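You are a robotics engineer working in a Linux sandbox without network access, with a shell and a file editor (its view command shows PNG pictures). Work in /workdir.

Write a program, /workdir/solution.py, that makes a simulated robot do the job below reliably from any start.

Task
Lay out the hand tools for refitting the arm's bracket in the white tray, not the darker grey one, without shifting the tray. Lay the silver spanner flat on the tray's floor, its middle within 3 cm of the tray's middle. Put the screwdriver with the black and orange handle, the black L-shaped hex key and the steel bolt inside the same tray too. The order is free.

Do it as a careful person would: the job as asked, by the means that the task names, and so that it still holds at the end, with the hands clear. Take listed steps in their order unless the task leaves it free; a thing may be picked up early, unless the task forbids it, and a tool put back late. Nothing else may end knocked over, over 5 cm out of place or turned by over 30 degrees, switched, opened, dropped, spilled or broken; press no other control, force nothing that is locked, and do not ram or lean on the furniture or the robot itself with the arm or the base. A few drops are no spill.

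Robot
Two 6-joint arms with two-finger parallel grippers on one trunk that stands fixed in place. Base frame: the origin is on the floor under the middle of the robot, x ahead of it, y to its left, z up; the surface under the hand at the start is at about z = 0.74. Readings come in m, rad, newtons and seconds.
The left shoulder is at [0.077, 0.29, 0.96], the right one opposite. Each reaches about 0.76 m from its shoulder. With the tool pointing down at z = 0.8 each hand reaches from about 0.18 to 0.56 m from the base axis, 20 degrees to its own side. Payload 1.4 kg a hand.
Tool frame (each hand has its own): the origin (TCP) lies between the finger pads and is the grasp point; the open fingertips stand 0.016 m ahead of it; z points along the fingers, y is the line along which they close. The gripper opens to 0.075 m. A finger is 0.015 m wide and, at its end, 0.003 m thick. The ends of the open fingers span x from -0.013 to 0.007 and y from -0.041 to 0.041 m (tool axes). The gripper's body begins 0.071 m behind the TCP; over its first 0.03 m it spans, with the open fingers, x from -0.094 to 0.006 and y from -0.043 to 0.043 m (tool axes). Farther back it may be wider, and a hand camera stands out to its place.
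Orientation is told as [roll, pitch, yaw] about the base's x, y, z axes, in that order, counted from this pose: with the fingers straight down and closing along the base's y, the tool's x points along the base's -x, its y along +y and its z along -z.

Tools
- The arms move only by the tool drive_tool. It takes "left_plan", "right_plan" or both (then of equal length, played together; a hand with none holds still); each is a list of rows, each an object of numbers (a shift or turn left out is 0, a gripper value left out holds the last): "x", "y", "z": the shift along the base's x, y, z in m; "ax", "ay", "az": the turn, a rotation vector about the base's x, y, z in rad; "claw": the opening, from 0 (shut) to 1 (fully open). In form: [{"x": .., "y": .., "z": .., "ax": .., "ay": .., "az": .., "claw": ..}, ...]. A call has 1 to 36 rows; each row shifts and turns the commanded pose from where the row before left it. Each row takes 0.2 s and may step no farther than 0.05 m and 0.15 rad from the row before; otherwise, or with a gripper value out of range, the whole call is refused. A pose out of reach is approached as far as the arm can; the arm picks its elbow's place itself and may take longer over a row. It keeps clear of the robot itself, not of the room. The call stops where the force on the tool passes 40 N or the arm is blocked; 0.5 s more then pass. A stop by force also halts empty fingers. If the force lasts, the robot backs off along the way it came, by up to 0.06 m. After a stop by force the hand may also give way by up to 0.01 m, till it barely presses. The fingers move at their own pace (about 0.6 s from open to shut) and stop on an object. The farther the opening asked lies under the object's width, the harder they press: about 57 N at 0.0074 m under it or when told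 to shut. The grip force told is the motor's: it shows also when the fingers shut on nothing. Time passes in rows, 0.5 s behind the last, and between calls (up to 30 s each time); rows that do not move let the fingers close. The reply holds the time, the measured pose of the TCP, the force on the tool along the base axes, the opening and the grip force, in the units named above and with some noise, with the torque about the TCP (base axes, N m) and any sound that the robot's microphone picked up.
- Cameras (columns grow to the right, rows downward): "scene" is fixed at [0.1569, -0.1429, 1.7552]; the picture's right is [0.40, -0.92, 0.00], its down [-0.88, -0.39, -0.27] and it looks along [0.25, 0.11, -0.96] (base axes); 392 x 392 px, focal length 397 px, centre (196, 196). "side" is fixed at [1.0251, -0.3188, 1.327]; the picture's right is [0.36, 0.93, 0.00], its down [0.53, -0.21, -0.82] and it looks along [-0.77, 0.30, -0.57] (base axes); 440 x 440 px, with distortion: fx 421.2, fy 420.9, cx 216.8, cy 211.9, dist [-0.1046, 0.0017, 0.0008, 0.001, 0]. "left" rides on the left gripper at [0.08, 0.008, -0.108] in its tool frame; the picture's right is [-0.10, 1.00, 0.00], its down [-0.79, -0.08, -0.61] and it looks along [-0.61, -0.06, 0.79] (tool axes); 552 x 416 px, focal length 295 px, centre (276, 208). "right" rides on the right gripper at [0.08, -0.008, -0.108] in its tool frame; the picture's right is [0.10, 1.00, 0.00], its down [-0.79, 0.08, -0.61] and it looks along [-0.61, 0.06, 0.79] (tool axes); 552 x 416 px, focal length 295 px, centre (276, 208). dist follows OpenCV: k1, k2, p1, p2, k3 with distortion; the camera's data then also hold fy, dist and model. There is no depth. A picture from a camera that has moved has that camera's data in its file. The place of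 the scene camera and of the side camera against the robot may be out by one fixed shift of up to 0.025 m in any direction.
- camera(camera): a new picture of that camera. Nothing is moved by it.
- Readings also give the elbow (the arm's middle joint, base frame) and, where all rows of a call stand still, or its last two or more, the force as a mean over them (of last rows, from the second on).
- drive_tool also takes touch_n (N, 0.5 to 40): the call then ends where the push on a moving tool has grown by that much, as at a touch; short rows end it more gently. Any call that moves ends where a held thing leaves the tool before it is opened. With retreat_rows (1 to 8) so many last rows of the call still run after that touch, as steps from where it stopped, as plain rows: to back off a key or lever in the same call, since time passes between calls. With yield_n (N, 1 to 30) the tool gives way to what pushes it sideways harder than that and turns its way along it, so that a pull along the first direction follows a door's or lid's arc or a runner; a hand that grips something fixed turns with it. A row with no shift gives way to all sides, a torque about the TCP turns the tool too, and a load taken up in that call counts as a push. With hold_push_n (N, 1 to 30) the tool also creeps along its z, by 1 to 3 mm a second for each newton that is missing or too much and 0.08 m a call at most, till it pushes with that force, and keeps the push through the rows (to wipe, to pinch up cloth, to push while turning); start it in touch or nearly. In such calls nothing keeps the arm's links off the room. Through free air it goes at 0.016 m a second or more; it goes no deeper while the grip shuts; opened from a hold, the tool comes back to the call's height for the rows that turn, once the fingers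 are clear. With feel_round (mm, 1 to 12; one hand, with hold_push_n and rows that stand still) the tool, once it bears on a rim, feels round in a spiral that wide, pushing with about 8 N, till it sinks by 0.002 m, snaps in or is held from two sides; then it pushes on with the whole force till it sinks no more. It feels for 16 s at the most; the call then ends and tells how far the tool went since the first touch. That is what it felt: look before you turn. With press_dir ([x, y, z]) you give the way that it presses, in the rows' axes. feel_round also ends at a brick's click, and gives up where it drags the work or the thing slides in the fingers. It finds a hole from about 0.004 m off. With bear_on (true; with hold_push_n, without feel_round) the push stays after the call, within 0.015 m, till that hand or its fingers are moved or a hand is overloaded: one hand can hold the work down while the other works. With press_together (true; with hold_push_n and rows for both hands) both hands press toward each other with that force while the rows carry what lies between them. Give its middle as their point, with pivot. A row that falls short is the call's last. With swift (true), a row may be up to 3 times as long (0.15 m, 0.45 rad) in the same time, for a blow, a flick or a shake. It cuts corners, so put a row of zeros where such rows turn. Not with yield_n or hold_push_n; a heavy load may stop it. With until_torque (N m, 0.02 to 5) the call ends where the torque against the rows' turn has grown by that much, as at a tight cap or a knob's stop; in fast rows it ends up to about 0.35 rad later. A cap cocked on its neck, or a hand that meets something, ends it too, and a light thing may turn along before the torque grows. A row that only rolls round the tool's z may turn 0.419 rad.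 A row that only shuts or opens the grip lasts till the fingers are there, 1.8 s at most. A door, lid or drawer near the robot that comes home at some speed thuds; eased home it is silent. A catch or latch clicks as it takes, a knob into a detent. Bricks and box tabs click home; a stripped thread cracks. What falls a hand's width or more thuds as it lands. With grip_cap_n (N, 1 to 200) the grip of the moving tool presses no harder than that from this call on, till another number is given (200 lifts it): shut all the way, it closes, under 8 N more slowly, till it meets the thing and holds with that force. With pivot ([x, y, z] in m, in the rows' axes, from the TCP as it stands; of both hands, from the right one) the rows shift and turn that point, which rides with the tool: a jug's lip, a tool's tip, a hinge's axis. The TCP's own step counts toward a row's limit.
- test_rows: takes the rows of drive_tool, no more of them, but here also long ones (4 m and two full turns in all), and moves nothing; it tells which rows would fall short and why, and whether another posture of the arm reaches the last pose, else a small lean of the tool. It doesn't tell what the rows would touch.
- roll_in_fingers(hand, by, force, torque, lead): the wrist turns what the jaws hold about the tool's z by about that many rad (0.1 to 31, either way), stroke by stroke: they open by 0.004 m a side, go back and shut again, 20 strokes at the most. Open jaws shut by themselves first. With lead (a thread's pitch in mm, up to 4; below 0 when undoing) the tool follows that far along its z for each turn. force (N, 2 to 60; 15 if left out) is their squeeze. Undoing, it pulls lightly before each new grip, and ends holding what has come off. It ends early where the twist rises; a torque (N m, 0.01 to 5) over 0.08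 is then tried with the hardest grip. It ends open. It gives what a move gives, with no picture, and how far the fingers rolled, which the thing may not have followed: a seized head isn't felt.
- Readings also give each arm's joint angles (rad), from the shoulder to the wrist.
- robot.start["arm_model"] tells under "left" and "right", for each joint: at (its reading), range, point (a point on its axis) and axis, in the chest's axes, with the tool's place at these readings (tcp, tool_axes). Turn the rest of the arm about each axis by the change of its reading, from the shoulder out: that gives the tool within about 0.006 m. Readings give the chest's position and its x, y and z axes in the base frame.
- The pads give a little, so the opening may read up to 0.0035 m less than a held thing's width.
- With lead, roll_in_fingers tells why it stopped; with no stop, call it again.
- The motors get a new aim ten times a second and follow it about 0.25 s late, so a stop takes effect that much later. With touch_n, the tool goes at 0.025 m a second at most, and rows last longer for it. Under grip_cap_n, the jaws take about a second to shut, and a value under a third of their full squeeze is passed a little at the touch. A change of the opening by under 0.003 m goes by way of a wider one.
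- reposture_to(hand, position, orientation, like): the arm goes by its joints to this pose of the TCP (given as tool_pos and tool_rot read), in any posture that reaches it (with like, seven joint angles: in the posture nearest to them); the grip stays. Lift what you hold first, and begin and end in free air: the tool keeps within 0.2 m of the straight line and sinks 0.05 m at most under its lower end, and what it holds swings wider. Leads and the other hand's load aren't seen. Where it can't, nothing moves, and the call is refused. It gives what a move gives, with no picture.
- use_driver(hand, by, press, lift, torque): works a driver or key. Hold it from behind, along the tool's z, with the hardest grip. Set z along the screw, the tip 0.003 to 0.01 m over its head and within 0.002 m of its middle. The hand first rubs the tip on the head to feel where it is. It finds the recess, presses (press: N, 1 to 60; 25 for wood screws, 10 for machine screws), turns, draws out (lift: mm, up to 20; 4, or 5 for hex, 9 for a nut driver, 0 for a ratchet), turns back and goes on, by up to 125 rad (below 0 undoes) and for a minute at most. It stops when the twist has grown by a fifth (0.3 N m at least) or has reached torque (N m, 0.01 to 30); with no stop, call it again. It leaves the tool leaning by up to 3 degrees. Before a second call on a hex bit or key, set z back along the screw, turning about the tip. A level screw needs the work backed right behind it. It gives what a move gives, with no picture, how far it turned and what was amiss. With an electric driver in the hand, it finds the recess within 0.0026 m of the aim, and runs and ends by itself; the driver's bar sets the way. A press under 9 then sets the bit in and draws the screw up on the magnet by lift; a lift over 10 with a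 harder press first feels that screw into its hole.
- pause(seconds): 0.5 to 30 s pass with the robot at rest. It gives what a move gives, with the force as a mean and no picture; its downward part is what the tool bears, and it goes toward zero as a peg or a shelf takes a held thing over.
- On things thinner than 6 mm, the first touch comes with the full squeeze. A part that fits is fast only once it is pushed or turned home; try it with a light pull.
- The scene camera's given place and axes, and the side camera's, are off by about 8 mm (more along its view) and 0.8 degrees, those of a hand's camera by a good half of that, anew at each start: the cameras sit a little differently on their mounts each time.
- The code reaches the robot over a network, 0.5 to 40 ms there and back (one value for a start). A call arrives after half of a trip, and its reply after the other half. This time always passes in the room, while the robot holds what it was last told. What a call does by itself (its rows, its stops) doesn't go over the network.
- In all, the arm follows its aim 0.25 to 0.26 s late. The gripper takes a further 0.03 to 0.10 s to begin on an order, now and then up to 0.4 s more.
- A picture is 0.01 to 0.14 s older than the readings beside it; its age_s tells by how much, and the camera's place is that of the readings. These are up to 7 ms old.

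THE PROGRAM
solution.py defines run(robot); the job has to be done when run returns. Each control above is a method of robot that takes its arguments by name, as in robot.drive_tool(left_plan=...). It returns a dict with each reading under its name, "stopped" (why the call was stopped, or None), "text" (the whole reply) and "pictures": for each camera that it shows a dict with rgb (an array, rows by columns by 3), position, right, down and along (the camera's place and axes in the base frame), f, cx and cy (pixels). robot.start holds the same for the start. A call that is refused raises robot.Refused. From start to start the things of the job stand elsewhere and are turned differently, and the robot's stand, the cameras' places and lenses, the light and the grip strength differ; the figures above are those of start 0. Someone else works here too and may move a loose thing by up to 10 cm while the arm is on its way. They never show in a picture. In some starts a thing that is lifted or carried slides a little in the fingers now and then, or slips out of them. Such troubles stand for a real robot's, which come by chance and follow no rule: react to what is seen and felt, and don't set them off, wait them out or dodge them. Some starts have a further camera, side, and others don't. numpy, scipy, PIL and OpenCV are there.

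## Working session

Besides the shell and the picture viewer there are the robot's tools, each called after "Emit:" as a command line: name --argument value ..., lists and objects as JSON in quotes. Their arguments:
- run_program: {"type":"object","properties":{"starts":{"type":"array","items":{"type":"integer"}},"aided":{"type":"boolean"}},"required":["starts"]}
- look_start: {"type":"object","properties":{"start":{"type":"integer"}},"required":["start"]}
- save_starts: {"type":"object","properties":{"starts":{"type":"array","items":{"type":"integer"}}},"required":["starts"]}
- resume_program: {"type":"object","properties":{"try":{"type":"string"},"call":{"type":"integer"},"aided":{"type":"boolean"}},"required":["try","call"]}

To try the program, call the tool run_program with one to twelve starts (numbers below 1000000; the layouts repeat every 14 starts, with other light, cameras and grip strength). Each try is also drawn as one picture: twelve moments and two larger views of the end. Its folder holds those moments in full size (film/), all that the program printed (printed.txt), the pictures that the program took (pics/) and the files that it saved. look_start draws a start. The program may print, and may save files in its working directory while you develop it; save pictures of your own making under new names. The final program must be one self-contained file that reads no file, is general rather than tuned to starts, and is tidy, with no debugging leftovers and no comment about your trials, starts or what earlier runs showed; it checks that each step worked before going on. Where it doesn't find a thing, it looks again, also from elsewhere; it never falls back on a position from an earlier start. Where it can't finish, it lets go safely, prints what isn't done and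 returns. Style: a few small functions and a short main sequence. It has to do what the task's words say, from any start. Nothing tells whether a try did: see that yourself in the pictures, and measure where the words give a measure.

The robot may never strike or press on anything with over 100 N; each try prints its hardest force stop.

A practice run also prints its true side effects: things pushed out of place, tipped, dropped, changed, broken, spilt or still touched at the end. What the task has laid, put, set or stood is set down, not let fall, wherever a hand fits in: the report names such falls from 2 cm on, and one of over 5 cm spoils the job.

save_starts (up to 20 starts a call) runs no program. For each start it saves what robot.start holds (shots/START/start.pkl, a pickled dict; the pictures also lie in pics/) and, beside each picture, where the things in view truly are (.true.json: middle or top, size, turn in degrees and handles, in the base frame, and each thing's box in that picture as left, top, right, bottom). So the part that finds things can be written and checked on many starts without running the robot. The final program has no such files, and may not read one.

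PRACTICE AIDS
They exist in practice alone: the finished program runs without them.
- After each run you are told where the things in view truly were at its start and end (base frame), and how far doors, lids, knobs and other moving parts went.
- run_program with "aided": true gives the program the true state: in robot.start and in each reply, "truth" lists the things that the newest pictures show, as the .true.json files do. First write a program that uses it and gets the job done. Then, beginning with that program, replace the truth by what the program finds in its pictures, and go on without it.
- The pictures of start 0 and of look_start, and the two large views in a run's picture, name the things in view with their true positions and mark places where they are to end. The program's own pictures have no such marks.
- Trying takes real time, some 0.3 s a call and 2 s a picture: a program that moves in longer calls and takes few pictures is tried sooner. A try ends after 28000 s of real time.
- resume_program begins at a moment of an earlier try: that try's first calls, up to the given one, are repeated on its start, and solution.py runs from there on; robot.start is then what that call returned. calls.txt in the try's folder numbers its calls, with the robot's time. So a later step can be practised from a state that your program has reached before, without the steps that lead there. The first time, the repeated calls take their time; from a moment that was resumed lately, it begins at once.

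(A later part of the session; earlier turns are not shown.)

```bash
cd /workdir && cp core.py dev/core_v5.py && sed -n 1,400p core.py
```

```text
"""Lay the spanner, the screwdriver, the hex key and the bolt out in the white tray.

The hand cameras are calibrated on their own fingertips and the table's grain. Things are found by
fitting their outlines to top views of the table. A pose on the table is (x, y, yaw, mirror).
The hand frame is the base frame turned by the hand's (roll, pitch, yaw), with its origin at the TCP.
"""
import copy
import itertools
from collections import Counter, namedtuple
from contextlib import suppress

import cv2
import numpy as np
from scipy.optimize import least_squares
from scipy.spatial import cKDTree
from scipy.spatial.transform import Rotation

TABLE = 0.74
WORK_AREA = ((0.10, -0.68), (0.86, 0.62))
PIXEL = 0.001
TRAY_HALF, FLOOR_HALF = np.array([0.15, 0.12]), np.array([0.135, 0.105])
RIM, FLOOR, TAPER = 0.035, 0.003, 0.006
ROBOT_FRONT = 0.168
PADS = np.array([0.003, 0, -0.01])
TIP, FULL_OPENING, PLAY = 0.016, 0.075, 0.022
LOW = TABLE + TIP
HOVER, CARRY = LOW + 0.05, LOW + 0.07
TILTS, ROLLS = np.radians([0, 10, 18, 25, 32, -12]), np.radians([0, 12, -12])
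SURE, CONFIRMED, FAIR, TRAY_SEEN = 0.74, 0.65, 0.55, 0.42
MOST_TRIES, MOST_ROUNDS = 7, 20

# Places from which a hand looks: x, y toward its own side, z and forward tilt.
PARK = (0.27, 0.36, 0.99, 0.0)
NEAR_SURVEY = ((0.25, 0.17, 0.99, 0.0), (0.39, 0.15, 0.96, 0.0), (0.43, 0.33, 0.95, 0.0), PARK)
FAR_SURVEY = ((0.50, 0.10, 0.93, 0.45), (0.57, 0.28, 0.92, 0.5), (0.55, 0.42, 0.92, 0.5), (0.40, 0.42, 0.96, 0.0))

# A tool's x runs along it, and grips are places on that line. Its parts are rods: cue, two ends, radius.
Tool = namedtuple("Tool", "name height width grips around parts")
SPANNER = Tool("spanner", 0.005, 0.012, (0, -0.022, 0.022, -0.042, 0.042), "bare", (
    ("steel", -0.062, 0, 0.062, 0, 0.006), ("any", -0.076, 0, -0.075, 0, 0.011), ("any", 0.070, 0, 0.071, 0, 0.0125)))
SCREWDRIVER = Tool("screwdriver", 0.0155, 0.032, (0,), "not black", (
    ("black", -0.024, 0, 0.008, 0, 0.015), ("orange", -0.048, -0.004, -0.048, 0.004, 0.007),
    ("orange", 0.036, -0.002, 0.036, 0.002, 0.011), ("any", 0.054, 0, 0.147, 0, 0.0028)))
HEX_KEY = Tool("hex key", 0.0025, 0.005, (0, -0.02), "not black", (
    ("black", -0.052, 0, 0.032, 0, 0.0027), ("black", 0.038, 0.006, 0.038, 0.031, 0.0027)))
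BOLT = Tool("bolt", 0.008, 0.010, (0,), "bare", (
    ("steel", -0.021, 0, 0.021, 0, 0.005), ("any", -0.0285, -0.006, -0.0285, 0.006, 0.0037)))
TOOLS = (SPANNER, SCREWDRIVER, HEX_KEY, BOLT)

Grasp = namedtuple("Grasp", "arm offset flip tilt roll")


class Setback(Exception):
    """A step did not work."""


# ---------------------------------------------------------------- plane geometry

def wrap(angle):
    return (angle + np.pi) % (2 * np.pi) - np.pi


def grid(*ranges):
    return np.stack(np.meshgrid(*ranges, indexing="ij"), -1).reshape(-1, len(ranges))


def steps(reach, step):
    count = int(reach / step + 1e-9)
    return np.arange(-count, count + 1) * step


def combine(places, turns):
    return np.c_[np.repeat(places, len(turns), 0), np.tile(turns, (len(places), 1))]


def at_height(poses, height):
    return np.concatenate([poses[..., :2], np.full(poses.shape[:-1] + (1,), height)], -1)


def place_points(poses, points):
    """Points of a thing's own frame, on the table for each of the poses."""
    x, y, yaw, mirror = (np.asarray(poses)[..., k, None] for k in range(4))
    u, v = points[:, 0], points[:, 1] * mirror
    return np.stack([x + u * np.cos(yaw) - v * np.sin(yaw), y + u * np.sin(yaw) + v * np.cos(yaw)], -1)


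def tray_margin(tray, points, half):
    """How far points lie inside a rectangle about the tray's middle; below 0 outside."""
    c, s = np.cos(tray[2]), np.sin(tray[2])
    return (half - abs((points - tray[:2]) @ [[c, -s], [s, c]])).min(-1)


def discs(tool, spacing=0.008):
    """The tool's footprint as rows of x, y and radius."""
    return np.vstack([np.linspace((u0, v0, r), (u1, v1, r), 2 + int(np.hypot(u1 - u0, v1 - v0) / spacing))
                      for _, u0, v0, u1, v1, r in tool.parts])


def gap_to_tools(points, poses):
    """Distance from points to the nearest of the tools at the given poses."""
    gap = np.full(points.shape[:-1], np.inf)
    for tool, pose in poses.items():
        distance, nearest = cKDTree(place_points(pose, discs(tool))).query(points)
        gap = np.minimum(gap, distance - discs(tool)[nearest, 2])
    return gap


# ---------------------------------------------------------------- pictures

def axes(picture):
    return np.column_stack([picture["right"], picture["down"], picture["along"]])


def project(picture, points):
    ray = (points - picture["position"]) @ axes(picture)
    return ray[..., :2] / np.maximum(ray[..., 2:], 1e-3) * picture["f"] + (picture["cx"], picture["cy"])


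def on_table(picture, pixels, height=TABLE):
    ray = np.c_[(pixels - (picture["cx"], picture["cy"])) / picture["f"], np.ones(len(pixels))] @ axes(picture).T
    return picture["position"][:2] + ray[:, :2] * (height - picture["position"][2]) / ray[:, 2:]


def ramp(value, low, high):
    return np.clip((value - low) / (high - low), 0, 1)


def colour_cues(rgb, seen):
    """Maps from 0 to 1 of what each pixel looks like, judged against the wood and its surroundings."""
    def shades(image):
        level = np.log(image + np.float32(8))
        return level.mean(2), level[..., 0] - level[..., 2], level[..., 0] - level[..., 1]
    (light, warm, red), (ground_light, ground_warm, _) = shades(rgb), shades(cv2.medianBlur(rgb, 101))
    wood = seen & (warm > 0.35) & (warm < 1.25) & (red < 0.5) & (light > 3.9)
    wood_light, wood_warm, wood_red = (np.median(x[wood]) for x in (light, warm, red)) if wood.any() else (5, 0.7, 0.25)
    edges = cv2.morphologyEx(light, cv2.MORPH_GRADIENT, cv2.getStructuringElement(cv2.MORPH_CROSS, (3, 3)))
    edges = cv2.erode(cv2.dilate(edges, np.ones((5, 5))), np.ones((9, 9)))
    on_white = ramp(wood_warm - ground_warm, 0.25, 0.4) * ramp(ground_light - wood_light, -0.4, -0.2)
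    against_white = np.maximum(ramp(ground_light - light, 0.22, 0.42), ramp(edges, 0.07, 0.17))
    against_wood = ramp(ground_warm - warm, 0.1, 0.3)
    cool = np.maximum(against_wood, on_white * against_white * ramp(wood_warm - warm, 0.1, 0.3))
    dark = np.maximum(ground_light, wood_light - 0.2) - light
    black = np.maximum(ramp(dark, 0.35, 0.7), ramp(dark, 0.05, 0.25) * against_wood)
    orange = ramp(red - wood_red, 0.1, 0.2) * ramp(-red, -1.1, -0.9) * ramp(warm, 0.5, 0.7)
    anything = np.maximum.reduce([cool, black, orange])
    neutral = ramp(warm, -0.45, -0.25) * ramp(red, -0.25, -0.12)
    grey = neutral * ramp(wood_warm - warm, 0.25, 0.4)
    return {"steel": cool * neutral, "black": black, "orange": orange, "any": anything, "bare": 1 - anything,
            "not black": 1 - black, "pale": grey * ramp(light - wood_light, -0.8, -0.5),
            "white": grey * ramp(light - wood_light, -0.2, 0.05)}


class TopView:
    """A picture redrawn as seen from above, with cues from -1 (no) over 0 (hidden) to 1 (yes)."""

    def __init__(self, picture, area=WORK_AREA):
        self.picture, self.corner = picture, np.array(area[0])
        x, y = np.meshgrid(*(np.arange(low, high, PIXEL) for low, high in zip(*area)), indexing="ij")
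        pixels = np.float32(project(picture, np.dstack([x, y, np.full_like(x, TABLE)])) - 0.5)
        clear = picture.get("clear", np.ones(picture["rgb"].shape[:2], np.uint8))
        eye = picture["position"]
        steep = np.hypot(x - eye[0], y - eye[1]) < 2.2 * (eye[2] - TABLE)
        self.seen = np.pad((steep & (cv2.remap(clear, pixels, None, cv2.INTER_NEAREST) > 0))[1:-1, 1:-1], 1)
        self.rgb = cv2.remap(picture["rgb"], pixels, None, cv2.INTER_LINEAR, borderMode=cv2.BORDER_REFLECT)
        self.cues = {name: np.where(self.seen, 2 * cv2.blur(cue, (3, 3)) - 1, 0)
                     for name, cue in colour_cues(self.rgb, self.seen).items()}

    def parallax(self, points, height, power=1):
        eye = self.picture["position"]
        return eye[:2] + (points - eye[:2]) * ((eye[2] - TABLE) / (eye[2] - TABLE - height)) ** power

    def cells(self, poses, points, height):
        return np.rint((self.parallax(place_points(poses, points), height) - self.corner) / PIXEL).astype(np.int32)

    def cue_at(self, cue, poses, points, height):
        cell = np.clip(self.cells(poses, points, height), 0, np.array(self.seen.shape) - 1)
        return self.cues[cue][cell[..., 0], cell[..., 1]]

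    def without(self, tray, tools):
        """The view with the tray's wall and the given tools blanked out."""
        keep = np.ones(self.seen.shape, np.uint8)
        corners = np.array([(-1, -1), (-1, 1), (1, 1), (1, -1)])
        for height in np.linspace(0, RIM, 6):
            cv2.polylines(keep, [self.cells(tray, corners * (TRAY_HALF - 0.005), height)[:, ::-1].copy()], True, 0, 16)
        for tool, pose in tools.items():
            body = discs(tool, 0.003)
            for (row, column), radius in zip(self.cells(pose, body, tool.height), body[:, 2]):
                cv2.circle(keep, (int(column), int(row)), int((1.2 * radius + 0.007) / PIXEL), 0, -1)
        view = copy.copy(self)
        view.cues = {name: cue * keep for name, cue in self.cues.items()}
        return view

    def score(self, template, poses):
        """How well a template agrees with the view, 1 at best, less a share for its most contradicted part."""
        agreement = contradiction = 0
        for cue, points, height, weight in template:
            values = self.cue_at(cue, poses, points, height)
            agreement = agreement + weight * values.mean(-1)
            contradiction = np.maximum(contradiction, np.maximum(-values, 0).mean(-1))
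        return agreement - 0.35 * contradiction ** 2

    def hidden(self, template, pose):
        """The share of a template that the view doesn't show."""
        return sum(weight * (self.cue_at(cue, pose, points, height) == 0).mean() for cue, points, height, weight in template)

    def peaks(self, cue, radius, height, count):
        """Places, some millimetres apart, where the cue is strongest."""
        strength = cv2.GaussianBlur(np.float32(self.cues[cue]), (0, 0), 0.7 * radius / PIXEL)
        strength += 0.7 * cv2.GaussianBlur(np.float32(self.cues["bare"]), (0, 0), 2.5 * radius / PIXEL) * (strength > -0.4)
        rows, columns = np.array(strength.shape) // 5
        cells = strength[:rows * 5, :columns * 5].reshape(rows, 5, columns, 5).swapaxes(1, 2).reshape(-1, 25)
        best = np.argsort(-cells.max(1))[:count]
        cell = np.c_[divmod(best, columns)] * 5 + np.c_[divmod(cells[best].argmax(1), 5)]
        return self.parallax(self.corner + cell * PIXEL, height, -1)


# ---------------------------------------------------------------- finding things

def tool_template(tool, spacing):
    """Weighted groups of sample points: each part shows its cue, and bare ground lies on all four sides."""
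    points, outline = grid(steps(0.165, 0.001), steps(0.045, 0.001)), discs(tool, 0.001)
    gaps = np.linalg.norm(points[:, None] - outline[:, :2], axis=2) - outline[:, 2]
    on_ring = (abs(gaps.min(1) - 0.0035) < 0.0003) | (abs(gaps.min(1) - 0.007) < 0.0005)
    ring, outward = points[on_ring], (points - outline[gaps.argmin(1), :2])[on_ring]
    side = np.rint(np.arctan2(outward[:, 1], outward[:, 0]) / (np.pi / 2)) % 4
    sides = [(tool.around, ring[side == k][::int(spacing / 0.001) | 1], tool.height) for k in range(4)]
    parts = []
    for cue, u0, v0, u1, v1, r in tool.parts:
        length = np.hypot(u1 - u0, v1 - v0)
        rod = grid(np.linspace(-0.6 * r, length + 0.6 * r, 3 + int((length + r) / spacing)), [-0.55 * r, 0, 0.55 * r])
        top = tool.height + 0.75 * min(r, tool.height)
        parts.append((cue, place_points((u0, v0, np.arctan2(v1 - v0, u1 - u0), 1), rod), top))
    return [(cue, points, height, 0.5 * len(points) ** 0.5 / sum(len(other[1]) ** 0.5 for other in groups))
            for groups in (sides, parts) for cue, points, height in groups]


COARSE = {tool: tool_template(tool, 0.012) for tool in TOOLS}
FINE = {tool: tool_template(tool, 0.002) for tool in TOOLS}


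def tray_score(view, poses):
    """How well a view agrees with the tray: a white floor, and pale up to its rim or foot but not beyond."""
    def rings(insets):
        along, across = (steps(half - 0.03, 0.0225) for half in TRAY_HALF)
        return np.vstack([part for x, y in TRAY_HALF - np.c_[insets] for part in (grid(along, [-y, y]), grid([-x, x], across))])

    def pale(*insets):
        return np.minimum(view.cue_at("pale", poses, rings(np.array(insets)), RIM),
                          view.cue_at("pale", poses, rings(np.array(insets) + TAPER), 0)).mean(-1)
    floor = view.cue_at("white", poses, grid(steps(0.1, 0.033), steps(0.07, 0.035)), FLOOR).mean(-1)
    return 0.2 * floor + 0.4 * pale(0.001, 0.003, 0.008) - 0.4 * pale(-0.001, -0.003, -0.008, -0.02)


def climb(score, pose, shifts, radius):
    """Improve a pose by ever finer steps; returns its score and the pose."""
    moves = grid(*[[0, -1, 1, -2, 2]] * 3, [0])
    for shift in shifts:
        poses = pose + moves * (shift, shift, shift / radius, 0)
        scores = score(poses)
        pose = poses[scores.argmax()]
    return scores.max(), pose


def fit_tray(views):
    """The tray's best pose over all the views, with its score in the view that shows it best."""
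    def score(poses):
        return sum(tray_score(view, poses) for view in views)
    places = grid(np.arange(0.3, 0.75, 0.015), steps(0.45, 0.015))
    filled = sum(view.cue_at("pale", np.c_[places, np.tile((0, 1), (len(places), 1))], grid(*[steps(0.1, 0.025)] * 2), FLOOR)
                 for view in views).mean(-1)
    poses = combine(places[np.argsort(-filled)[:150]], grid(np.radians(np.arange(-90, 90, 6)), [1]))
    pose = climb(score, poses[score(poses).argmax()], (0.006, 0.004, 0.002, 0.001), 0.15)[1]
    return max(tray_score(view, pose) for view in views), pose


def fit_tool(view, tool, expected=None):
    """The tool's best score and pose in a view. A fit where it was expected gets the benefit of the doubt."""
    def fit(start, shifts):
        return climb(lambda poses: view.score(FINE[tool], poses), start, shifts + (0.002, 0.001, 0.0005), 0.05)
    cue, *_, radius = tool.parts[0]
    turns = grid(np.radians(np.arange(-180, 180, 6)), [1, -1] if tool is HEX_KEY else [1])
    poses = combine(view.peaks(cue, radius, tool.height, 900), turns)
    starts = poses[np.argsort(-view.score(COARSE[tool], poses))[:12]]
    score, pose = max((fit(start, ()) for start in starts), key=lambda found: found[0])
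    if expected is not None:
        near_score, near = fit(expected, (0.005, 0.003))
        if score < max(FAIR, near_score + 0.08):
            return near_score + 0.1 + 0.5 * view.hidden(FINE[tool], expected), near
    return score, pose


# ---------------------------------------------------------------- the arms

def hand_outline(opening):
    """Corner points of the two fingers and of the gripper's body, in the hand frame."""
    finger = np.array([(-0.007, 0, -TIP), (-0.007, 0.003, -TIP), (0.010, 0, -TIP), (-0.007, 0.024, 0.05),
                       (-0.007, 0.027, 0.07), (-0.007, 0, 0.07), (0.09, 0, 0.06), (0.09, 0.026, 0.06)])
    finger[:, 1] += opening / 2
    half = max(0.052, opening / 2 + 0.027)
    return finger, finger * (1, -1, 1), grid([-0.007, 0.094], [-half, half], [0.064, 0.1])


class Arm:
    """One arm with its gripper and camera. A hand is the matrix of the hand frame's true axes."""

    def __init__(self, robot, name):
        self.robot, self.name, self.reading = robot, name, robot.start
        self.side = 1 if name == "left" else -1
        self.base = np.array([0.06, 0.3 * self.side, 0.96])
        along, right = np.array([0.6095, -0.0597 * self.side, -0.7905]), np.array([0.0975 * self.side, 0.9952, 0])
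        self.mount = np.array([-0.08, 0.008 * self.side, 0.1076])
        self.mount_axes = np.column_stack([right, np.cross(along, right), along])
        self.mount_error, self.wrist_error, self.calibrated = np.zeros(3), np.zeros(3), False

    @property
    def position(self):
        return np.array(self.reading[self.name + "_tool_pos"])

    @property
    def opening(self):
        return self.reading[self.name + "_opening"]

    @property
    def push(self):
        return self.reading[self.name + "_ft_force"][2]

    @property
    def is_holding(self):
        return self.reading[self.name + "_gripper_force"] > 5 and self.opening > 0.001

    def wrist(self, position, hand):
        """The wrist's centre from the shoulder, the arm's outward direction and the last link's axes."""
        centre = position + hand @ (0.044, 0, 0.1664) - self.base
        out = centre * (1, 1, 0) / np.linalg.norm(centre[..., :2], axis=-1, keepdims=True)
        ahead = np.cross(np.cross((0, 0, 1), out), hand[..., 2])
        ahead /= np.linalg.norm(ahead, axis=-1, keepdims=True)
        return centre, out, np.stack([ahead, np.cross(hand[..., 2], ahead), hand[..., 2]], -1)

    def misturn(self, position, hand, error):
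        """The hand turned by an error that is fixed in the arm's last link."""
        link = self.wrist(position, hand)[2]
        return link @ Rotation.from_rotvec(error).as_matrix() @ link.swapaxes(-1, -2) @ hand

    def strain(self, position, true_hand):
        """A cost that rises as the arm stretches out or the hand nears the robot; infinite out of reach."""
        cost = 0
        for hand in (true_hand, self.misturn(position, true_hand, -self.wrist_error)):
            rear = np.minimum((hand[..., 0, :] @ hand_outline(0)[2].T).min(-1), hand[..., 0, :] @ self.mount - 0.032)
            room = position[..., 0] + rear - ROBOT_FRONT
            centre, out, link = self.wrist(position, hand)
            lean = np.arctan2(link[..., 2, 0], (link[..., 0] * out).sum(-1))
            far = (centre * out).sum(-1) - 0.02 - 0.074 * np.sin(lean)
            high = centre[..., 2] + 0.074 * np.cos(lean)
            bend = np.arccos(np.clip((far ** 2 + high ** 2 - 0.264 ** 2 - 0.2524 ** 2) / (2 * 0.264 * 0.2524), -1, 1))
            shoulder = np.arctan2(far, high) - np.arctan2(0.2524 * np.sin(bend), 0.264 + 0.2524 * np.cos(bend))
            pitch = np.pi - lean - shoulder - bend - 0.24
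            roll = np.arccos(np.clip((hand[..., 0] * link[..., 0]).sum(-1), -1, 1))
            free = (bend > 0.5) & (bend < 2.6) & (abs(pitch) < 1.5) & (roll < 1.95) & (hand[..., 0, 0] > -0.9)
            squeeze = 2 * np.maximum(0, 0.9 - bend) ** 2 + np.maximum(0, 1 - room / 0.02) ** 2
            cost = cost + np.where(free & (room > -0.003), squeeze, np.inf)
        return cost

    def drive(self, rows):
        for first in range(0, len(rows), 36):
            try:
                self.reading = self.robot.drive_tool(**{self.name + "_plan": rows[first:first + 36]})
            except self.robot.Refused as refusal:
                raise Setback(f"the {self.name} arm refused a move: {refusal}")
            if self.reading["stopped"]:
                raise Setback(f"the {self.name} arm was stopped: {self.reading['stopped']}")

    def move(self, position, hand=None, opening=None, pace=0.04):
        """Go smoothly along a straight line from where the hand is read to be."""
        start = np.r_[self.position, self.reading[self.name + "_tool_rot"]]
        goal = np.r_[position, start[3:]]
        if hand is not None:
            goal[3:] = Rotation.from_matrix(self.misturn(goal[:3], hand, -self.wrist_error)).as_euler("xyz")
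        span = goal - start
        share = np.linspace(0, 1, 2 + int(1.5 * max(np.linalg.norm(span[:3]) / pace, abs(span[3:]).sum() / 0.14)))
        path = start + np.outer(share ** 2 * (3 - 2 * share), span)
        turns = Rotation.from_euler("xyz", path[:, 3:])
        rows = [dict(zip(("x", "y", "z", "ax", "ay", "az"), map(float, row)))
                for row in np.c_[np.diff(path[:, :3], axis=0), (turns[1:] * turns[:-1].inv()).as_rotvec()]]
        if opening is not None:
            rows[0]["claw"] = opening / FULL_OPENING
        self.drive(rows)

    def rise(self, height):
        for _ in range(5):
            if self.position[2] < height - 0.008:
                self.move(at_height(self.position, height), pace=0.025)
                if "robot's body" in self.reading["text"]:
                    self.drive([{"x": 0.008}])

    def visit(self, station):
        x, y, z, tilt = station
        goal = np.array([x, y * self.side, z])
        if np.linalg.norm(self.position - goal) > 0.02:
            self.rise(CARRY)
            self.move(goal, Rotation.from_euler("y", -tilt).as_matrix(), FULL_OPENING)
```

```bash
cd /workdir && sed -n 400,800p core.py
```

```text
            self.move(goal, Rotation.from_euler("y", -tilt).as_matrix(), FULL_OPENING)

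    def set_opening(self, opening):
        self.drive([{"claw": opening / FULL_OPENING}])

    def ease(self, push):
        """Back off upward until the hand presses less than this or comes free."""
        resting = self.position[2]
        for _ in range(8):
            if self.push > push and self.position[2] < resting + 0.001:
                self.drive([{"z": 0.003}])

    def release(self):
        """Lift the fingertips off what they rest on, and open a little."""
        self.ease(-np.inf)
        self.set_opening(min(FULL_OPENING, self.opening + 0.016))

    def lower(self, target, hand=None, patience=3):
        """Step down until the soft arm presses or no longer follows; returns how far over the target that is."""
        stalls, left = 0, self.position[2] - target[2]
        while left > -0.012 and stalls < (patience if left < 0.008 else 2 if self.push > 8 else 9):
            step = 0.003 if stalls else float(np.clip(left / 3, 0.003, 0.012))
            if left > 0.007 and not stalls:
                self.move(target + (0, 0, left - step), hand)
            else:
                self.drive([{"z": -step}])
            sunk, left = left - (self.position[2] - target[2]), self.position[2] - target[2]
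            stalls = stalls + 1 if sunk < 0.4 * step else 0
        return left

    def snapshot(self):
        self.drive([{}, {}])
        return self.robot.camera(camera=self.name)["pictures"][self.name]

    def corrected(self, picture, wrist_error, jitter=np.zeros(6)):
        """The picture with its camera's true pose."""
        hand = axes(picture) @ self.mount_axes.T
        position = picture["position"] - hand @ self.mount
        hand = self.misturn(position, hand, wrist_error + jitter[:3])
        right, down, along = (hand @ self.mount_axes).T
        position = position + jitter[3:] + hand @ (self.mount + self.mount_error)
        return dict(picture, position=position, right=right, down=down, along=along)

    def in_hand_frame(self, picture, mount_error):
        right, down, along = self.mount_axes.T
        return dict(picture, position=self.mount + mount_error, right=right, down=down, along=along)

    def view(self, picture=None, area=WORK_AREA):
        """A top view from this hand's camera, with the gripper blanked out."""
        picture = picture or self.snapshot()
        clear = np.ones(picture["rgb"].shape[:2], np.uint8)
        for part in hand_outline(self.opening):
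            corners = project(self.in_hand_frame(picture, self.mount_error), part)
            cv2.fillConvexPoly(clear, cv2.convexHull(np.int32(corners)), 0)
        return TopView(dict(self.corrected(picture, self.wrist_error), clear=cv2.erode(clear, np.ones((5, 5)))), area)


# ---------------------------------------------------------------- calibration

def find_mount_error(arm, pictures):
    """How far the camera sits off its place, from the open fingertips: dark in all the pictures."""
    red = np.max([cv2.GaussianBlur(picture["rgb"][..., 0], (3, 3), 0) for picture in pictures], 0)
    dark = cv2.morphologyEx(np.uint8(red < 0.5 * np.median(red[:130])), cv2.MORPH_OPEN, np.ones((3, 3)))
    labels = cv2.connectedComponents(dark)[1]
    gripper = labels == np.bincount(labels[dark > 0], minlength=1).argmax()
    seen = []
    for first, last in ((120, 272), (280, 432)):
        rows, columns = np.nonzero(gripper[:, first:last])
        if not len(rows):
            return np.zeros(3)
        seen.append((first + 0.5 + columns[rows <= rows.min() + 2].mean(), rows.min()))
    tips = np.array([(-0.006, -0.039, -0.0135), (-0.006, 0.039, -0.0135)])
    fit = least_squares(lambda e: (project(arm.in_hand_frame(pictures[0], e), tips) - seen).ravel(), np.zeros(3))
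    return fit.x if fit.cost < 8 and np.linalg.norm(fit.x) < 0.03 else np.zeros(3)


def grain(view):
    """The view's fine texture, and the places around which it is all wood."""
    wood = np.uint8((view.cues["bare"] > 0) & (view.cues["pale"] < 0))
    wood = cv2.erode(cv2.morphologyEx(wood, cv2.MORPH_CLOSE, np.ones((3, 3))), np.ones((35, 35)))
    blue = np.float32(view.rgb[..., 2])
    return cv2.GaussianBlur(blue, (0, 0), 1) - cv2.GaussianBlur(blue, (0, 0), 4), wood


def shared_pixels(first, second):
    """The pixels at which the pictures of two views show the same grain, or None if there are few."""
    (texture, wood), (other, other_wood), pairs = grain(first), grain(second), []
    for i, j in np.argwhere((wood & other_wood)[60:-60:14, 60:-60:14]) * 14 + 60:
        window, patch = other[i - 56:i + 57, j - 56:j + 57], texture[i - 16:i + 17, j - 16:j + 17]
        _, best, _, (dj, di) = cv2.minMaxLoc(cv2.matchTemplate(window, patch, cv2.TM_CCOEFF_NORMED))
        if best > 0.6:
            pairs.append(((i, j), (i + di - 40, j + dj - 40)))
    if len(pairs) < 15:
        return None
    places = first.corner + np.array(pairs) * PIXEL
    places = places[cv2.findHomography(places[:, 0], places[:, 1], cv2.RANSAC, 0.0015)[1].ravel() > 0]
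    pixels = [project(view.picture, at_height(places[:, k], TABLE)) for k, view in enumerate((first, second))]
    return pixels if len(places) >= 15 else None


def find_wrist_error(arm, pictures):
    """The turn of the hand against its readings that makes the pictures agree on the table's grain."""
    views = [arm.view(picture) for picture in pictures]
    links = [(i, j, shared_pixels(views[i], views[j])) for i, j in itertools.combinations(range(len(views)), 2)]

    def misfit(unknown):
        jitter = unknown[3:].reshape(-1, 6)
        cameras = [arm.corrected(picture, unknown[:3], row) for picture, row in zip(pictures, jitter)]
        gaps = [(on_table(cameras[i], pixels[0]) - on_table(cameras[j], pixels[1])).ravel() / 0.001
                for i, j, pixels in links if pixels]
        return np.concatenate(gaps + [unknown[:3] / 0.05, (jitter / np.repeat([0.007, 0.003], 3)).ravel()])
    return least_squares(misfit, np.zeros(3 + 6 * len(pictures)), loss="soft_l1").x[:3]


def look_round(arm, stations):
    """Top views from these stations; a hand's first round also calibrates its camera."""
    pictures = []
    for station in stations:
        arm.visit(station)
        pictures.append(arm.snapshot())
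    if not arm.calibrated:
        arm.mount_error = find_mount_error(arm, pictures)
        arm.wrist_error, arm.calibrated = find_wrist_error(arm, pictures), True
    return [arm.view(picture) for picture in pictures]


# ---------------------------------------------------------------- planning

def hand_at(grasp, poses, height):
    """The position and the axes of a hand whose pads grasp a tool lying at these poses."""
    heading = Rotation.from_rotvec(np.multiply.outer(poses[..., 2] + grasp.flip, (0, 0, 1)))
    hand = heading.as_matrix() @ Rotation.from_euler("yx", (-grasp.tilt, grasp.roll)).as_matrix()
    grip = place_points(poses, np.array([(grasp.offset, 0)]))[..., 0, :]
    return at_height(grip - (hand @ PADS)[..., :2], height), hand


def lookout(grasp, tool, pose):
    """Where the grasp's hand sees the tool from as nearly above as the arm allows: position and axes."""
    places = []
    for tilt in TILTS[TILTS >= 0]:
        position, hand = hand_at(grasp._replace(offset=discs(tool)[:, 0].mean(), tilt=tilt), pose, LOW)
        position += hand @ (-0.02, 0, 0.1)
        position[0] = max(position[0], ROBOT_FRONT + 0.02 - (hand @ grasp.arm.mount)[0])
        places.append((grasp.arm.strain(position + (0.02, 0, 0), hand) + tilt ** 2, position, hand))
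    return min(places, key=lambda place: place[0])[1:]


def crowding(body, poses, tray, others):
    """A cost that rises as a body of discs comes near the tray's wall or the other tools."""
    points = place_points(poses, body)
    to_wall = np.maximum(tray_margin(tray, points, FLOOR_HALF), -tray_margin(tray, points, TRAY_HALF))
    to_wall, to_tools = ((gap - body[:, 2]).min(-1) for gap in (to_wall, gap_to_tools(points, others)))
    return 3 * np.maximum(0, 1 - to_wall / 0.025) ** 2 + 2 * np.maximum(0, 1 - to_tools / 0.025) ** 2


def effort(tool, grasp, poses, tray, others):
    """The cost of having a hand at a tool that lies at these poses: its lean, its reach and its fingers' room."""
    cost = 1.5 * grasp.tilt ** 2 + 0.5 * (grasp.tilt < 0) + 12 * abs(grasp.offset) + abs(grasp.roll)
    cost = cost + sum(grasp.arm.strain(*hand_at(grasp, poses, height)) for height in (LOW, CARRY))
    along = grasp.offset + np.cos(grasp.flip) * np.array([-0.016, 0.002, 0.02])
    fingers = grid(along, np.array([-0.5, 0.5]) * (tool.width + PLAY), [0.005])
    cost[np.isfinite(cost)] += 0.5 * crowding(fingers, poses[np.isfinite(cost)], tray, others)
    return cost


def grasps(arms, tool, pose, tray, others):
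    """The ways of taking the tool across its length, with their costs, the best first."""
    ways = itertools.starmap(Grasp, itertools.product(arms, tool.grips, (0, np.pi), TILTS, ROLLS))
    found = [(effort(tool, grasp, pose[None], tray, others)[0] + 10 * abs(grasp.roll)
              + np.linalg.norm(pose[:2] - grasp.arm.base[:2]), grasp) for grasp in ways]
    return sorted((way for way in found if np.isfinite(way[0])), key=lambda way: way[0])


def spots_for(tool, pose, tray, others):
    """The poses in which the tool could lie in the tray, and their costs."""
    half = (0.01, 0.01) if tool is SPANNER else FLOOR_HALF - 0.03
    places = place_points(tray, grid(steps(half[0], 0.01), steps(half[1], 0.01)))
    spots = combine(places, grid(np.radians(np.arange(-180, 180, 10)), [pose[3]]))
    spots = spots[tray_margin(tray, place_points(spots, discs(tool)), FLOOR_HALF).min(1) > 0.008]
    costs = crowding(discs(tool, 0.012), spots, tray, others) + np.linalg.norm(spots[:, :2] - pose[:2], axis=1)
    costs += 0.1 * abs(wrap(spots[:, 2] - pose[2]))
    return spots, costs + 100 * (tool is SPANNER) * np.linalg.norm(spots[:, :2] - tray[:2], axis=1)


def routes(tool, ways, spots, costs, tray, others, slack=0):
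    """For the spots within slack of the best: the whole cost, the grasp at the start and at the end."""
    totals, best = np.full(len(spots), np.inf), np.empty((len(spots), 2), object)
    for (cost, grasp), roll in itertools.product(ways, ROLLS):
        turned, bounds = grasp._replace(roll=roll), cost + costs + abs(roll - grasp.roll)
        rivals = np.flatnonzero(bounds < np.minimum(totals, totals.min() + slack))
        if len(rivals):
            whole = bounds[rivals] + effort(tool, turned, spots[rivals], tray, others)
            for k, total in zip(rivals, whole):
                if total < totals[k]:
                    totals[k], best[k, 0], best[k, 1] = total, grasp, turned
    return totals, best


# ---------------------------------------------------------------- the job

def check_hold(arm, tool):
    if not 0.6 * tool.width < arm.opening < tool.width + 0.012:
        raise Setback(f"the {tool.name} is not in the fingers")


class Job:
    """What is known of the tray and the tools, and the steps that change it."""

    def __init__(self, robot):
        self.arms = [Arm(robot, "right"), Arm(robot, "left")]
        self.tray, self.poses, self.set_down = None, {}, set()
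        self.tries, self.tried_grasps = Counter(), []

    def others(self, tool):
        return {other: pose for other, pose in self.poses.items() if other is not tool}

    def in_tray(self, tool):
        body = discs(tool)
        return (tray_margin(self.tray, place_points(self.poses[tool], body), TRAY_HALF) - body[:, 2]).min() > 0.002

    def is_laid(self, tool):
        """Whether the tool has been set down by a hand and is seen in its place."""
        return tool in self.set_down and tool in self.poses and self.in_tray(tool) and (
            tool is not SPANNER or np.linalg.norm(self.poses[tool][:2] - self.tray[:2]) < 0.02)

    def make_way_for(self, arm):
        for other in self.arms:
            if other is not arm:
                other.visit(PARK)

    def views_from(self, stations):
        views = []
        for arm in self.arms:
            self.make_way_for(arm)
            views += look_round(arm, stations)
        return views

    def go_over(self, tool, pose, grasp):
        self.make_way_for(grasp.arm)
        grasp.arm.rise(CARRY)
        grasp.arm.move(*lookout(grasp, tool, pose), FULL_OPENING)

    def look_at(self, arm, tool, expected):
        """The tool's score and pose in a new picture of this hand."""
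        view = arm.view(area=(expected[:2] - 0.28, expected[:2] + 0.28))
        return fit_tool(view.without(self.tray, self.others(tool)), tool, expected)

    def look_closer(self, tool, pose):
        """The score and pose of a doubtful find when seen from above; a place out of reach scores nothing."""
        ways = grasps(self.arms, tool, pose, self.tray, {})
        if not ways:
            return 0, pose
        grasp = ways[0][1]
        self.go_over(tool, pose, grasp)
        return self.look_at(grasp.arm, tool, pose)

    def find(self, tool, views):
        """Look for the tool in these views; if it isn't found, its place becomes unknown."""
        expected = self.poses.pop(tool, None)
        finds = [fit_tool(view.without(self.tray, self.others(tool)), tool, expected) for view in views]
        for score, pose in sorted(finds, key=lambda found: -found[0])[:4]:
            if FAIR < score < SURE:
                score, pose = self.look_closer(tool, pose)
            if score > CONFIRMED:
                self.poses[tool] = pose
                return

    def survey(self):
        """Find the tray and the tools; what the near views don't show is looked for from farther out."""
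        views = self.views_from(NEAR_SURVEY)
        score, tray = fit_tray(views)
        if score < TRAY_SEEN:
            score, tray = fit_tray(views + self.views_from(FAR_SURVEY))
        if score < TRAY_SEEN:
            raise Setback("the white tray is not to be seen")
        self.tray = tray
        for tool in TOOLS:
            self.find(tool, views)
        missing = [tool for tool in TOOLS if tool not in self.poses]
        views = self.views_from(FAR_SURVEY) if missing else []
        for tool in missing:
            self.find(tool, views)

    def still_there(self, arm, tool):
        """Update the tool's pose from this hand's view; returns whether it is where it was thought to be."""
        expected = self.poses[tool]
        score, pose = self.look_at(arm, tool, expected)
        if score < FAIR:
            raise Setback(f"the {tool.name} is not where it was expected")
        self.poses[tool] = pose
        return np.linalg.norm(wrap(pose - expected) * (1, 1, 0.1, 1)) < 0.022

    def room_for_screwdriver(self, spanner_spots):
        """What it would cost to bring the screwdriver, for each way of laying the spanner."""
        if SCREWDRIVER not in self.poses or self.is_laid(SCREWDRIVER):
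            return 0
        pose = self.poses[SCREWDRIVER]
        spots, costs = spots_for(SCREWDRIVER, pose, self.tray, {})
        ways = grasps(self.arms, SCREWDRIVER, pose, self.tray, {})
        totals = np.minimum(routes(SCREWDRIVER, ways, spots, costs, self.tray, {}, np.inf)[0], 10)
        best, body = np.argsort(totals)[:400], discs(SCREWDRIVER, 0.02)
        return [(totals[best] + crowding(body, spots[best], self.tray, {SPANNER: spot})).min() for spot in spanner_spots]

    def plan(self, tool, held=None):
        """The best grasp, the spot in the tray, and the grasp as it is when the tool is set down there."""
        pose, others = self.poses[tool], self.others(tool)
        ways = [(0, held)] if held else [(cost + 0.5 * self.tried_grasps.count((tool, grasp)), grasp)
                                         for cost, grasp in grasps(self.arms, tool, pose, self.tray, others)]
        spots, costs = spots_for(tool, pose, self.tray, others)
        if tool is SPANNER:
            costs += self.room_for_screwdriver(spots)
        totals, best = routes(tool, ways, spots, costs, self.tray, others)
        if not np.isfinite(totals.min()):
            raise Setback(f"no hand can bring the {tool.name} to the tray")
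        k = totals.argmin()
        return best[k, 0], spots[k], best[k, 1]

    def approach(self, tool):
        """Bring a hand over the tool, following it if it has moved; returns the grasp."""
        for _ in range(4):
            grasp = self.plan(tool)[0]
            self.tried_grasps.append((tool, grasp))
            self.go_over(tool, self.poses[tool], grasp)
            if self.still_there(grasp.arm, tool):
                grasp.arm.move(*hand_at(grasp, self.poses[tool], HOVER), tool.width + PLAY)
                if self.still_there(grasp.arm, tool):
                    return grasp
            self.tried_grasps.pop()
        raise Setback(f"the {tool.name} does not stay in one place")

    def pick(self, tool, grasp):
        """Feel down to the table, grip the tool and lift it; returns the grasp as it came out."""
        arm, pose = grasp.arm, self.poses[tool]
        target, hand = hand_at(grasp, pose, LOW + FLOOR * self.in_tray(tool))
        eye = arm.position + hand @ arm.mount
        left = arm.lower(target, hand)
        if left > 0.009:
            raise Setback(f"the fingers met something over the {tool.name}")
        arm.ease(1 if self.in_tray(tool) else 5)
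        self.set_down.discard(tool)
        arm.set_opening(0)
        check_hold(arm, tool)
        middle = pose[:2] + (eye[:2] - pose[:2]) * left / (eye[2] - TABLE)
        offset = ((arm.position + hand @ PADS)[:2] - middle) @ (np.cos(pose[2]), np.sin(pose[2]))
        arm.rise(CARRY)
        check_hold(arm, tool)
        return grasp._replace(offset=offset)

    def put(self, tool, held):
        """Carry the tool over, set it down on the tray's floor and see where it lies."""
        arm = held.arm
        _, spot, grasp = self.plan(tool, held)
        arm.move(*hand_at(grasp, spot, CARRY), pace=0.03)
        check_hold(arm, tool)
        arm.lower(*hand_at(grasp, spot, LOW + FLOOR), patience=2)
        check_hold(arm, tool)
        arm.release()
        self.poses[tool] = spot
        self.set_down.add(tool)
        self.go_over(tool, spot, grasp)
        self.still_there(arm, tool)
        if not self.is_laid(tool):
            raise Setback(f"the {tool.name} did not come to lie in its place")

    def work_round(self):
        """Survey the table and bring the tools that are not yet in place; returns whether there were any to try."""
        self.survey()
        waiting = [tool for tool in TOOLS if not self.is_laid(tool) and self.tries[tool] < MOST_TRIES]
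        for tool in waiting:
            self.tries[tool] += 1
            if tool in self.poses:
                self.put(tool, self.pick(tool, self.approach(tool)))
        return bool(waiting)

    def withdraw(self):
        """Set down whatever a hand still holds, and take the hands out of the way."""
        for arm in self.arms:
            with suppress(Setback):
                if arm.is_holding:
                    with suppress(Setback):
                        arm.lower(at_height(arm.position, LOW))
                    arm.release()
                arm.visit(PARK)


def run(robot):
    job = Job(robot)
    for _ in range(MOST_ROUNDS):
        try:
            if not job.work_round():
                break
        except Setback as trouble:
            print(f"Looking again: {trouble}.")
            job.withdraw()
    job.withdraw()
    undone = [tool.name for tool in TOOLS if not job.is_laid(tool)]
    print(f"Not done: {', '.join(undone)}." if undone else "All done: the four tools lie in the white tray.")
```

```bash
cd /workdir && cat dev/wrap.py && ls dev runs
```

```text
# ---- development logging
import pickle as _pickle, traceback as _tb, time as _time
np.set_printoptions(precision=4, suppress=True, linewidth=200)
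_run, _print, _LOG, _OUT, _JOB = run, print, [], [], []
_NAMES = {"cross screwdriver": "screwdriver", "hex key": "hex key", "bolt": "bolt", "spanner": "spanner", "white tray": "tray"}
def print(*a):
    _OUT.append(" ".join(str(x) for x in a))
_init = Job.__init__
def _newinit(self, robot):
    _init(self, robot); _JOB.append(self)
Job.__init__ = _newinit
_fit_tool, _fit_tray, _plan, _lower, _find, _survey = fit_tool, fit_tray, Job.plan, Arm.lower, Job.find, Job.survey
_FITS = []
def fit_tool(view, tool, expected=None):
    r = _fit_tool(view, tool, expected)
    if view.seen.shape[0] < 600: print("look", tool.name, round(float(r[0]), 2), r[1])
    else: _FITS.append(r)
    return r
def fit_tray(views):
    r = _fit_tray(views); print("tray", round(float(r[0]), 2), r[1]); return r
def _newfind(self, tool, views):
    _FITS.clear(); _find(self, tool, views); p = self.poses.get(tool)
    print("find", tool.name, " ".join("%.2f%s" % (s, "*" if p is not None and np.linalg.norm((q - p)[:2]) < .03 else "") for s, q in _FITS), p)
def _newplan(self, tool, held=None):
    g, spot, e = r = _plan(self, tool, held)
    print("plan" if held is None else "held", tool.name, g.arm.name, np.round(g.offset, 3), np.degrees(g[2:]).round(), np.degrees(e.roll).round(), spot); return r
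def _newlower(self, *a, **k):
    r = _lower(self, *a, **k); print("landed" if k else "down", round(r, 4)); return r
Job.find, Job.plan, Arm.lower = _newfind, _newplan, _newlower
class _Robot:
    def __init__(s, r): s.r, s.start, s.Refused, s.last, s.n = r, r.start, r.Refused, {}, 0
    def __getattr__(s, name):
        def call(**k):
            out = getattr(s.r, name)(**k); s.n += 1
            tr = {_NAMES[t["name"]]: t for t in out.get("truth", []) if t["name"] in _NAMES and "centre" in t}
            job = _JOB[0]
            if name == "drive_tool":
                h = "left" if "left_plan" in k else "right"; rows = k[h + "_plan"]
                d = [round(sum(r.get(a, 0) for r in rows), 4) for a in "xyz"]
                if any(rows) :
                    print("   #%d t%.1f" % (s.n, out["time_s"]), h[0], len(rows), d, {a: b for a, b in k.items() if "plan" not in a}, rows[0].get("claw", ""), "->", out[h + "_tool_pos"], out[h + "_tool_rot"], "F", out[h + "_ft_force"], "op", out[h + "_opening"], out[h + "_gripper_force"], (out["stopped"] or "")[:110], [l for l in out["text"].split("\n") if "sound" in l or "short" in l or "heard" in l] or "")
            if name == "camera":
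                c = k["camera"]; arm = [a for a in job.arms if a.name == c]
                _LOG.append(dict(n=s.n, cam=c, pic=out["pictures"][c], truth=tr, tray=job.tray, poses={t.name: p for t, p in job.poses.items()},
                                 arm=arm and dict(mount_error=arm[0].mount_error, wrist_error=arm[0].wrist_error, opening=arm[0].opening, position=arm[0].position)))
                print("   #%d picture %d %s" % (s.n, len(_LOG) - 1, c))
            for n, t in tr.items():
                o = s.last.get(n)
                if o is None or np.abs(np.subtract(o["centre"], t["centre"])).max() > 0.0015 or abs(o["yaw"] - t["yaw"]) > 1.5 or abs(o["tilt"] - t["tilt"]) > 1.5:
                    print("      TRUE", n, t["centre"], "yaw", t["yaw"], "tilt", t["tilt"], t["foot_top_z"]); s.last[n] = t
            return out
        return call
def run(robot):
    t0 = _time.process_time()
    try:
        _run(_Robot(robot))
    except Exception:
        print(_tb.format_exc()); _print(_tb.format_exc())
    cal = {a.name: (a.mount_error, a.wrist_error) for a in _JOB[0].arms}
    print("cal", {k: (v[0] * 1000, np.degrees(v[1])) for k, v in cal.items()}, "cpu", _time.process_time() - t0)
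    _pickle.dump(dict(log=_LOG, cal=cal), open("log.pkl", "wb"))
    open("trace.txt", "w").write("\n".join(_OUT) + "\n")
    _print([l for l in _OUT if "done" in l or l.startswith("Looking")])
dev:
ba.py
ba2.py
band.py
cal.py
core_v1.py
core_v2.py
core_v3.py
core_v4.py
core_v5.py
cue.py
cue2.py
ev.pkl
ev.py
ev2.pkl
ev2.py
fp.py
gr.py
held.py
lg.py
m1.png
m2.png
m3.png
mod.py
mont.py
o1.py
o2.py
o3.py
pl.py
pl2.py
proj.py
showlog.py
sm.py
t1.py
t2.py
t3.py
t4.py
tips.py
tips2.py
tr.py
tr2.py
util.py
vis.py
wrap.py

runs:
002_start0
003_start0
004_start1
004_start4
004_start6
005_start0
006_start0
007_start0
007_start4
008_start0
009_start0
010_start0
010_start1
010_start2
010_start3
011_start2
012_start10
012_start11
012_start12
012_start13
012_start5
012_start6
012_start7
012_start8
012_start9
013_start1
013_start10
013_start11
013_start13
013_start7
014_start0
014_start10
014_start12
014_start2
014_start3
014_start4
014_start5
014_start6
014_start8
014_start9
015_start9
```

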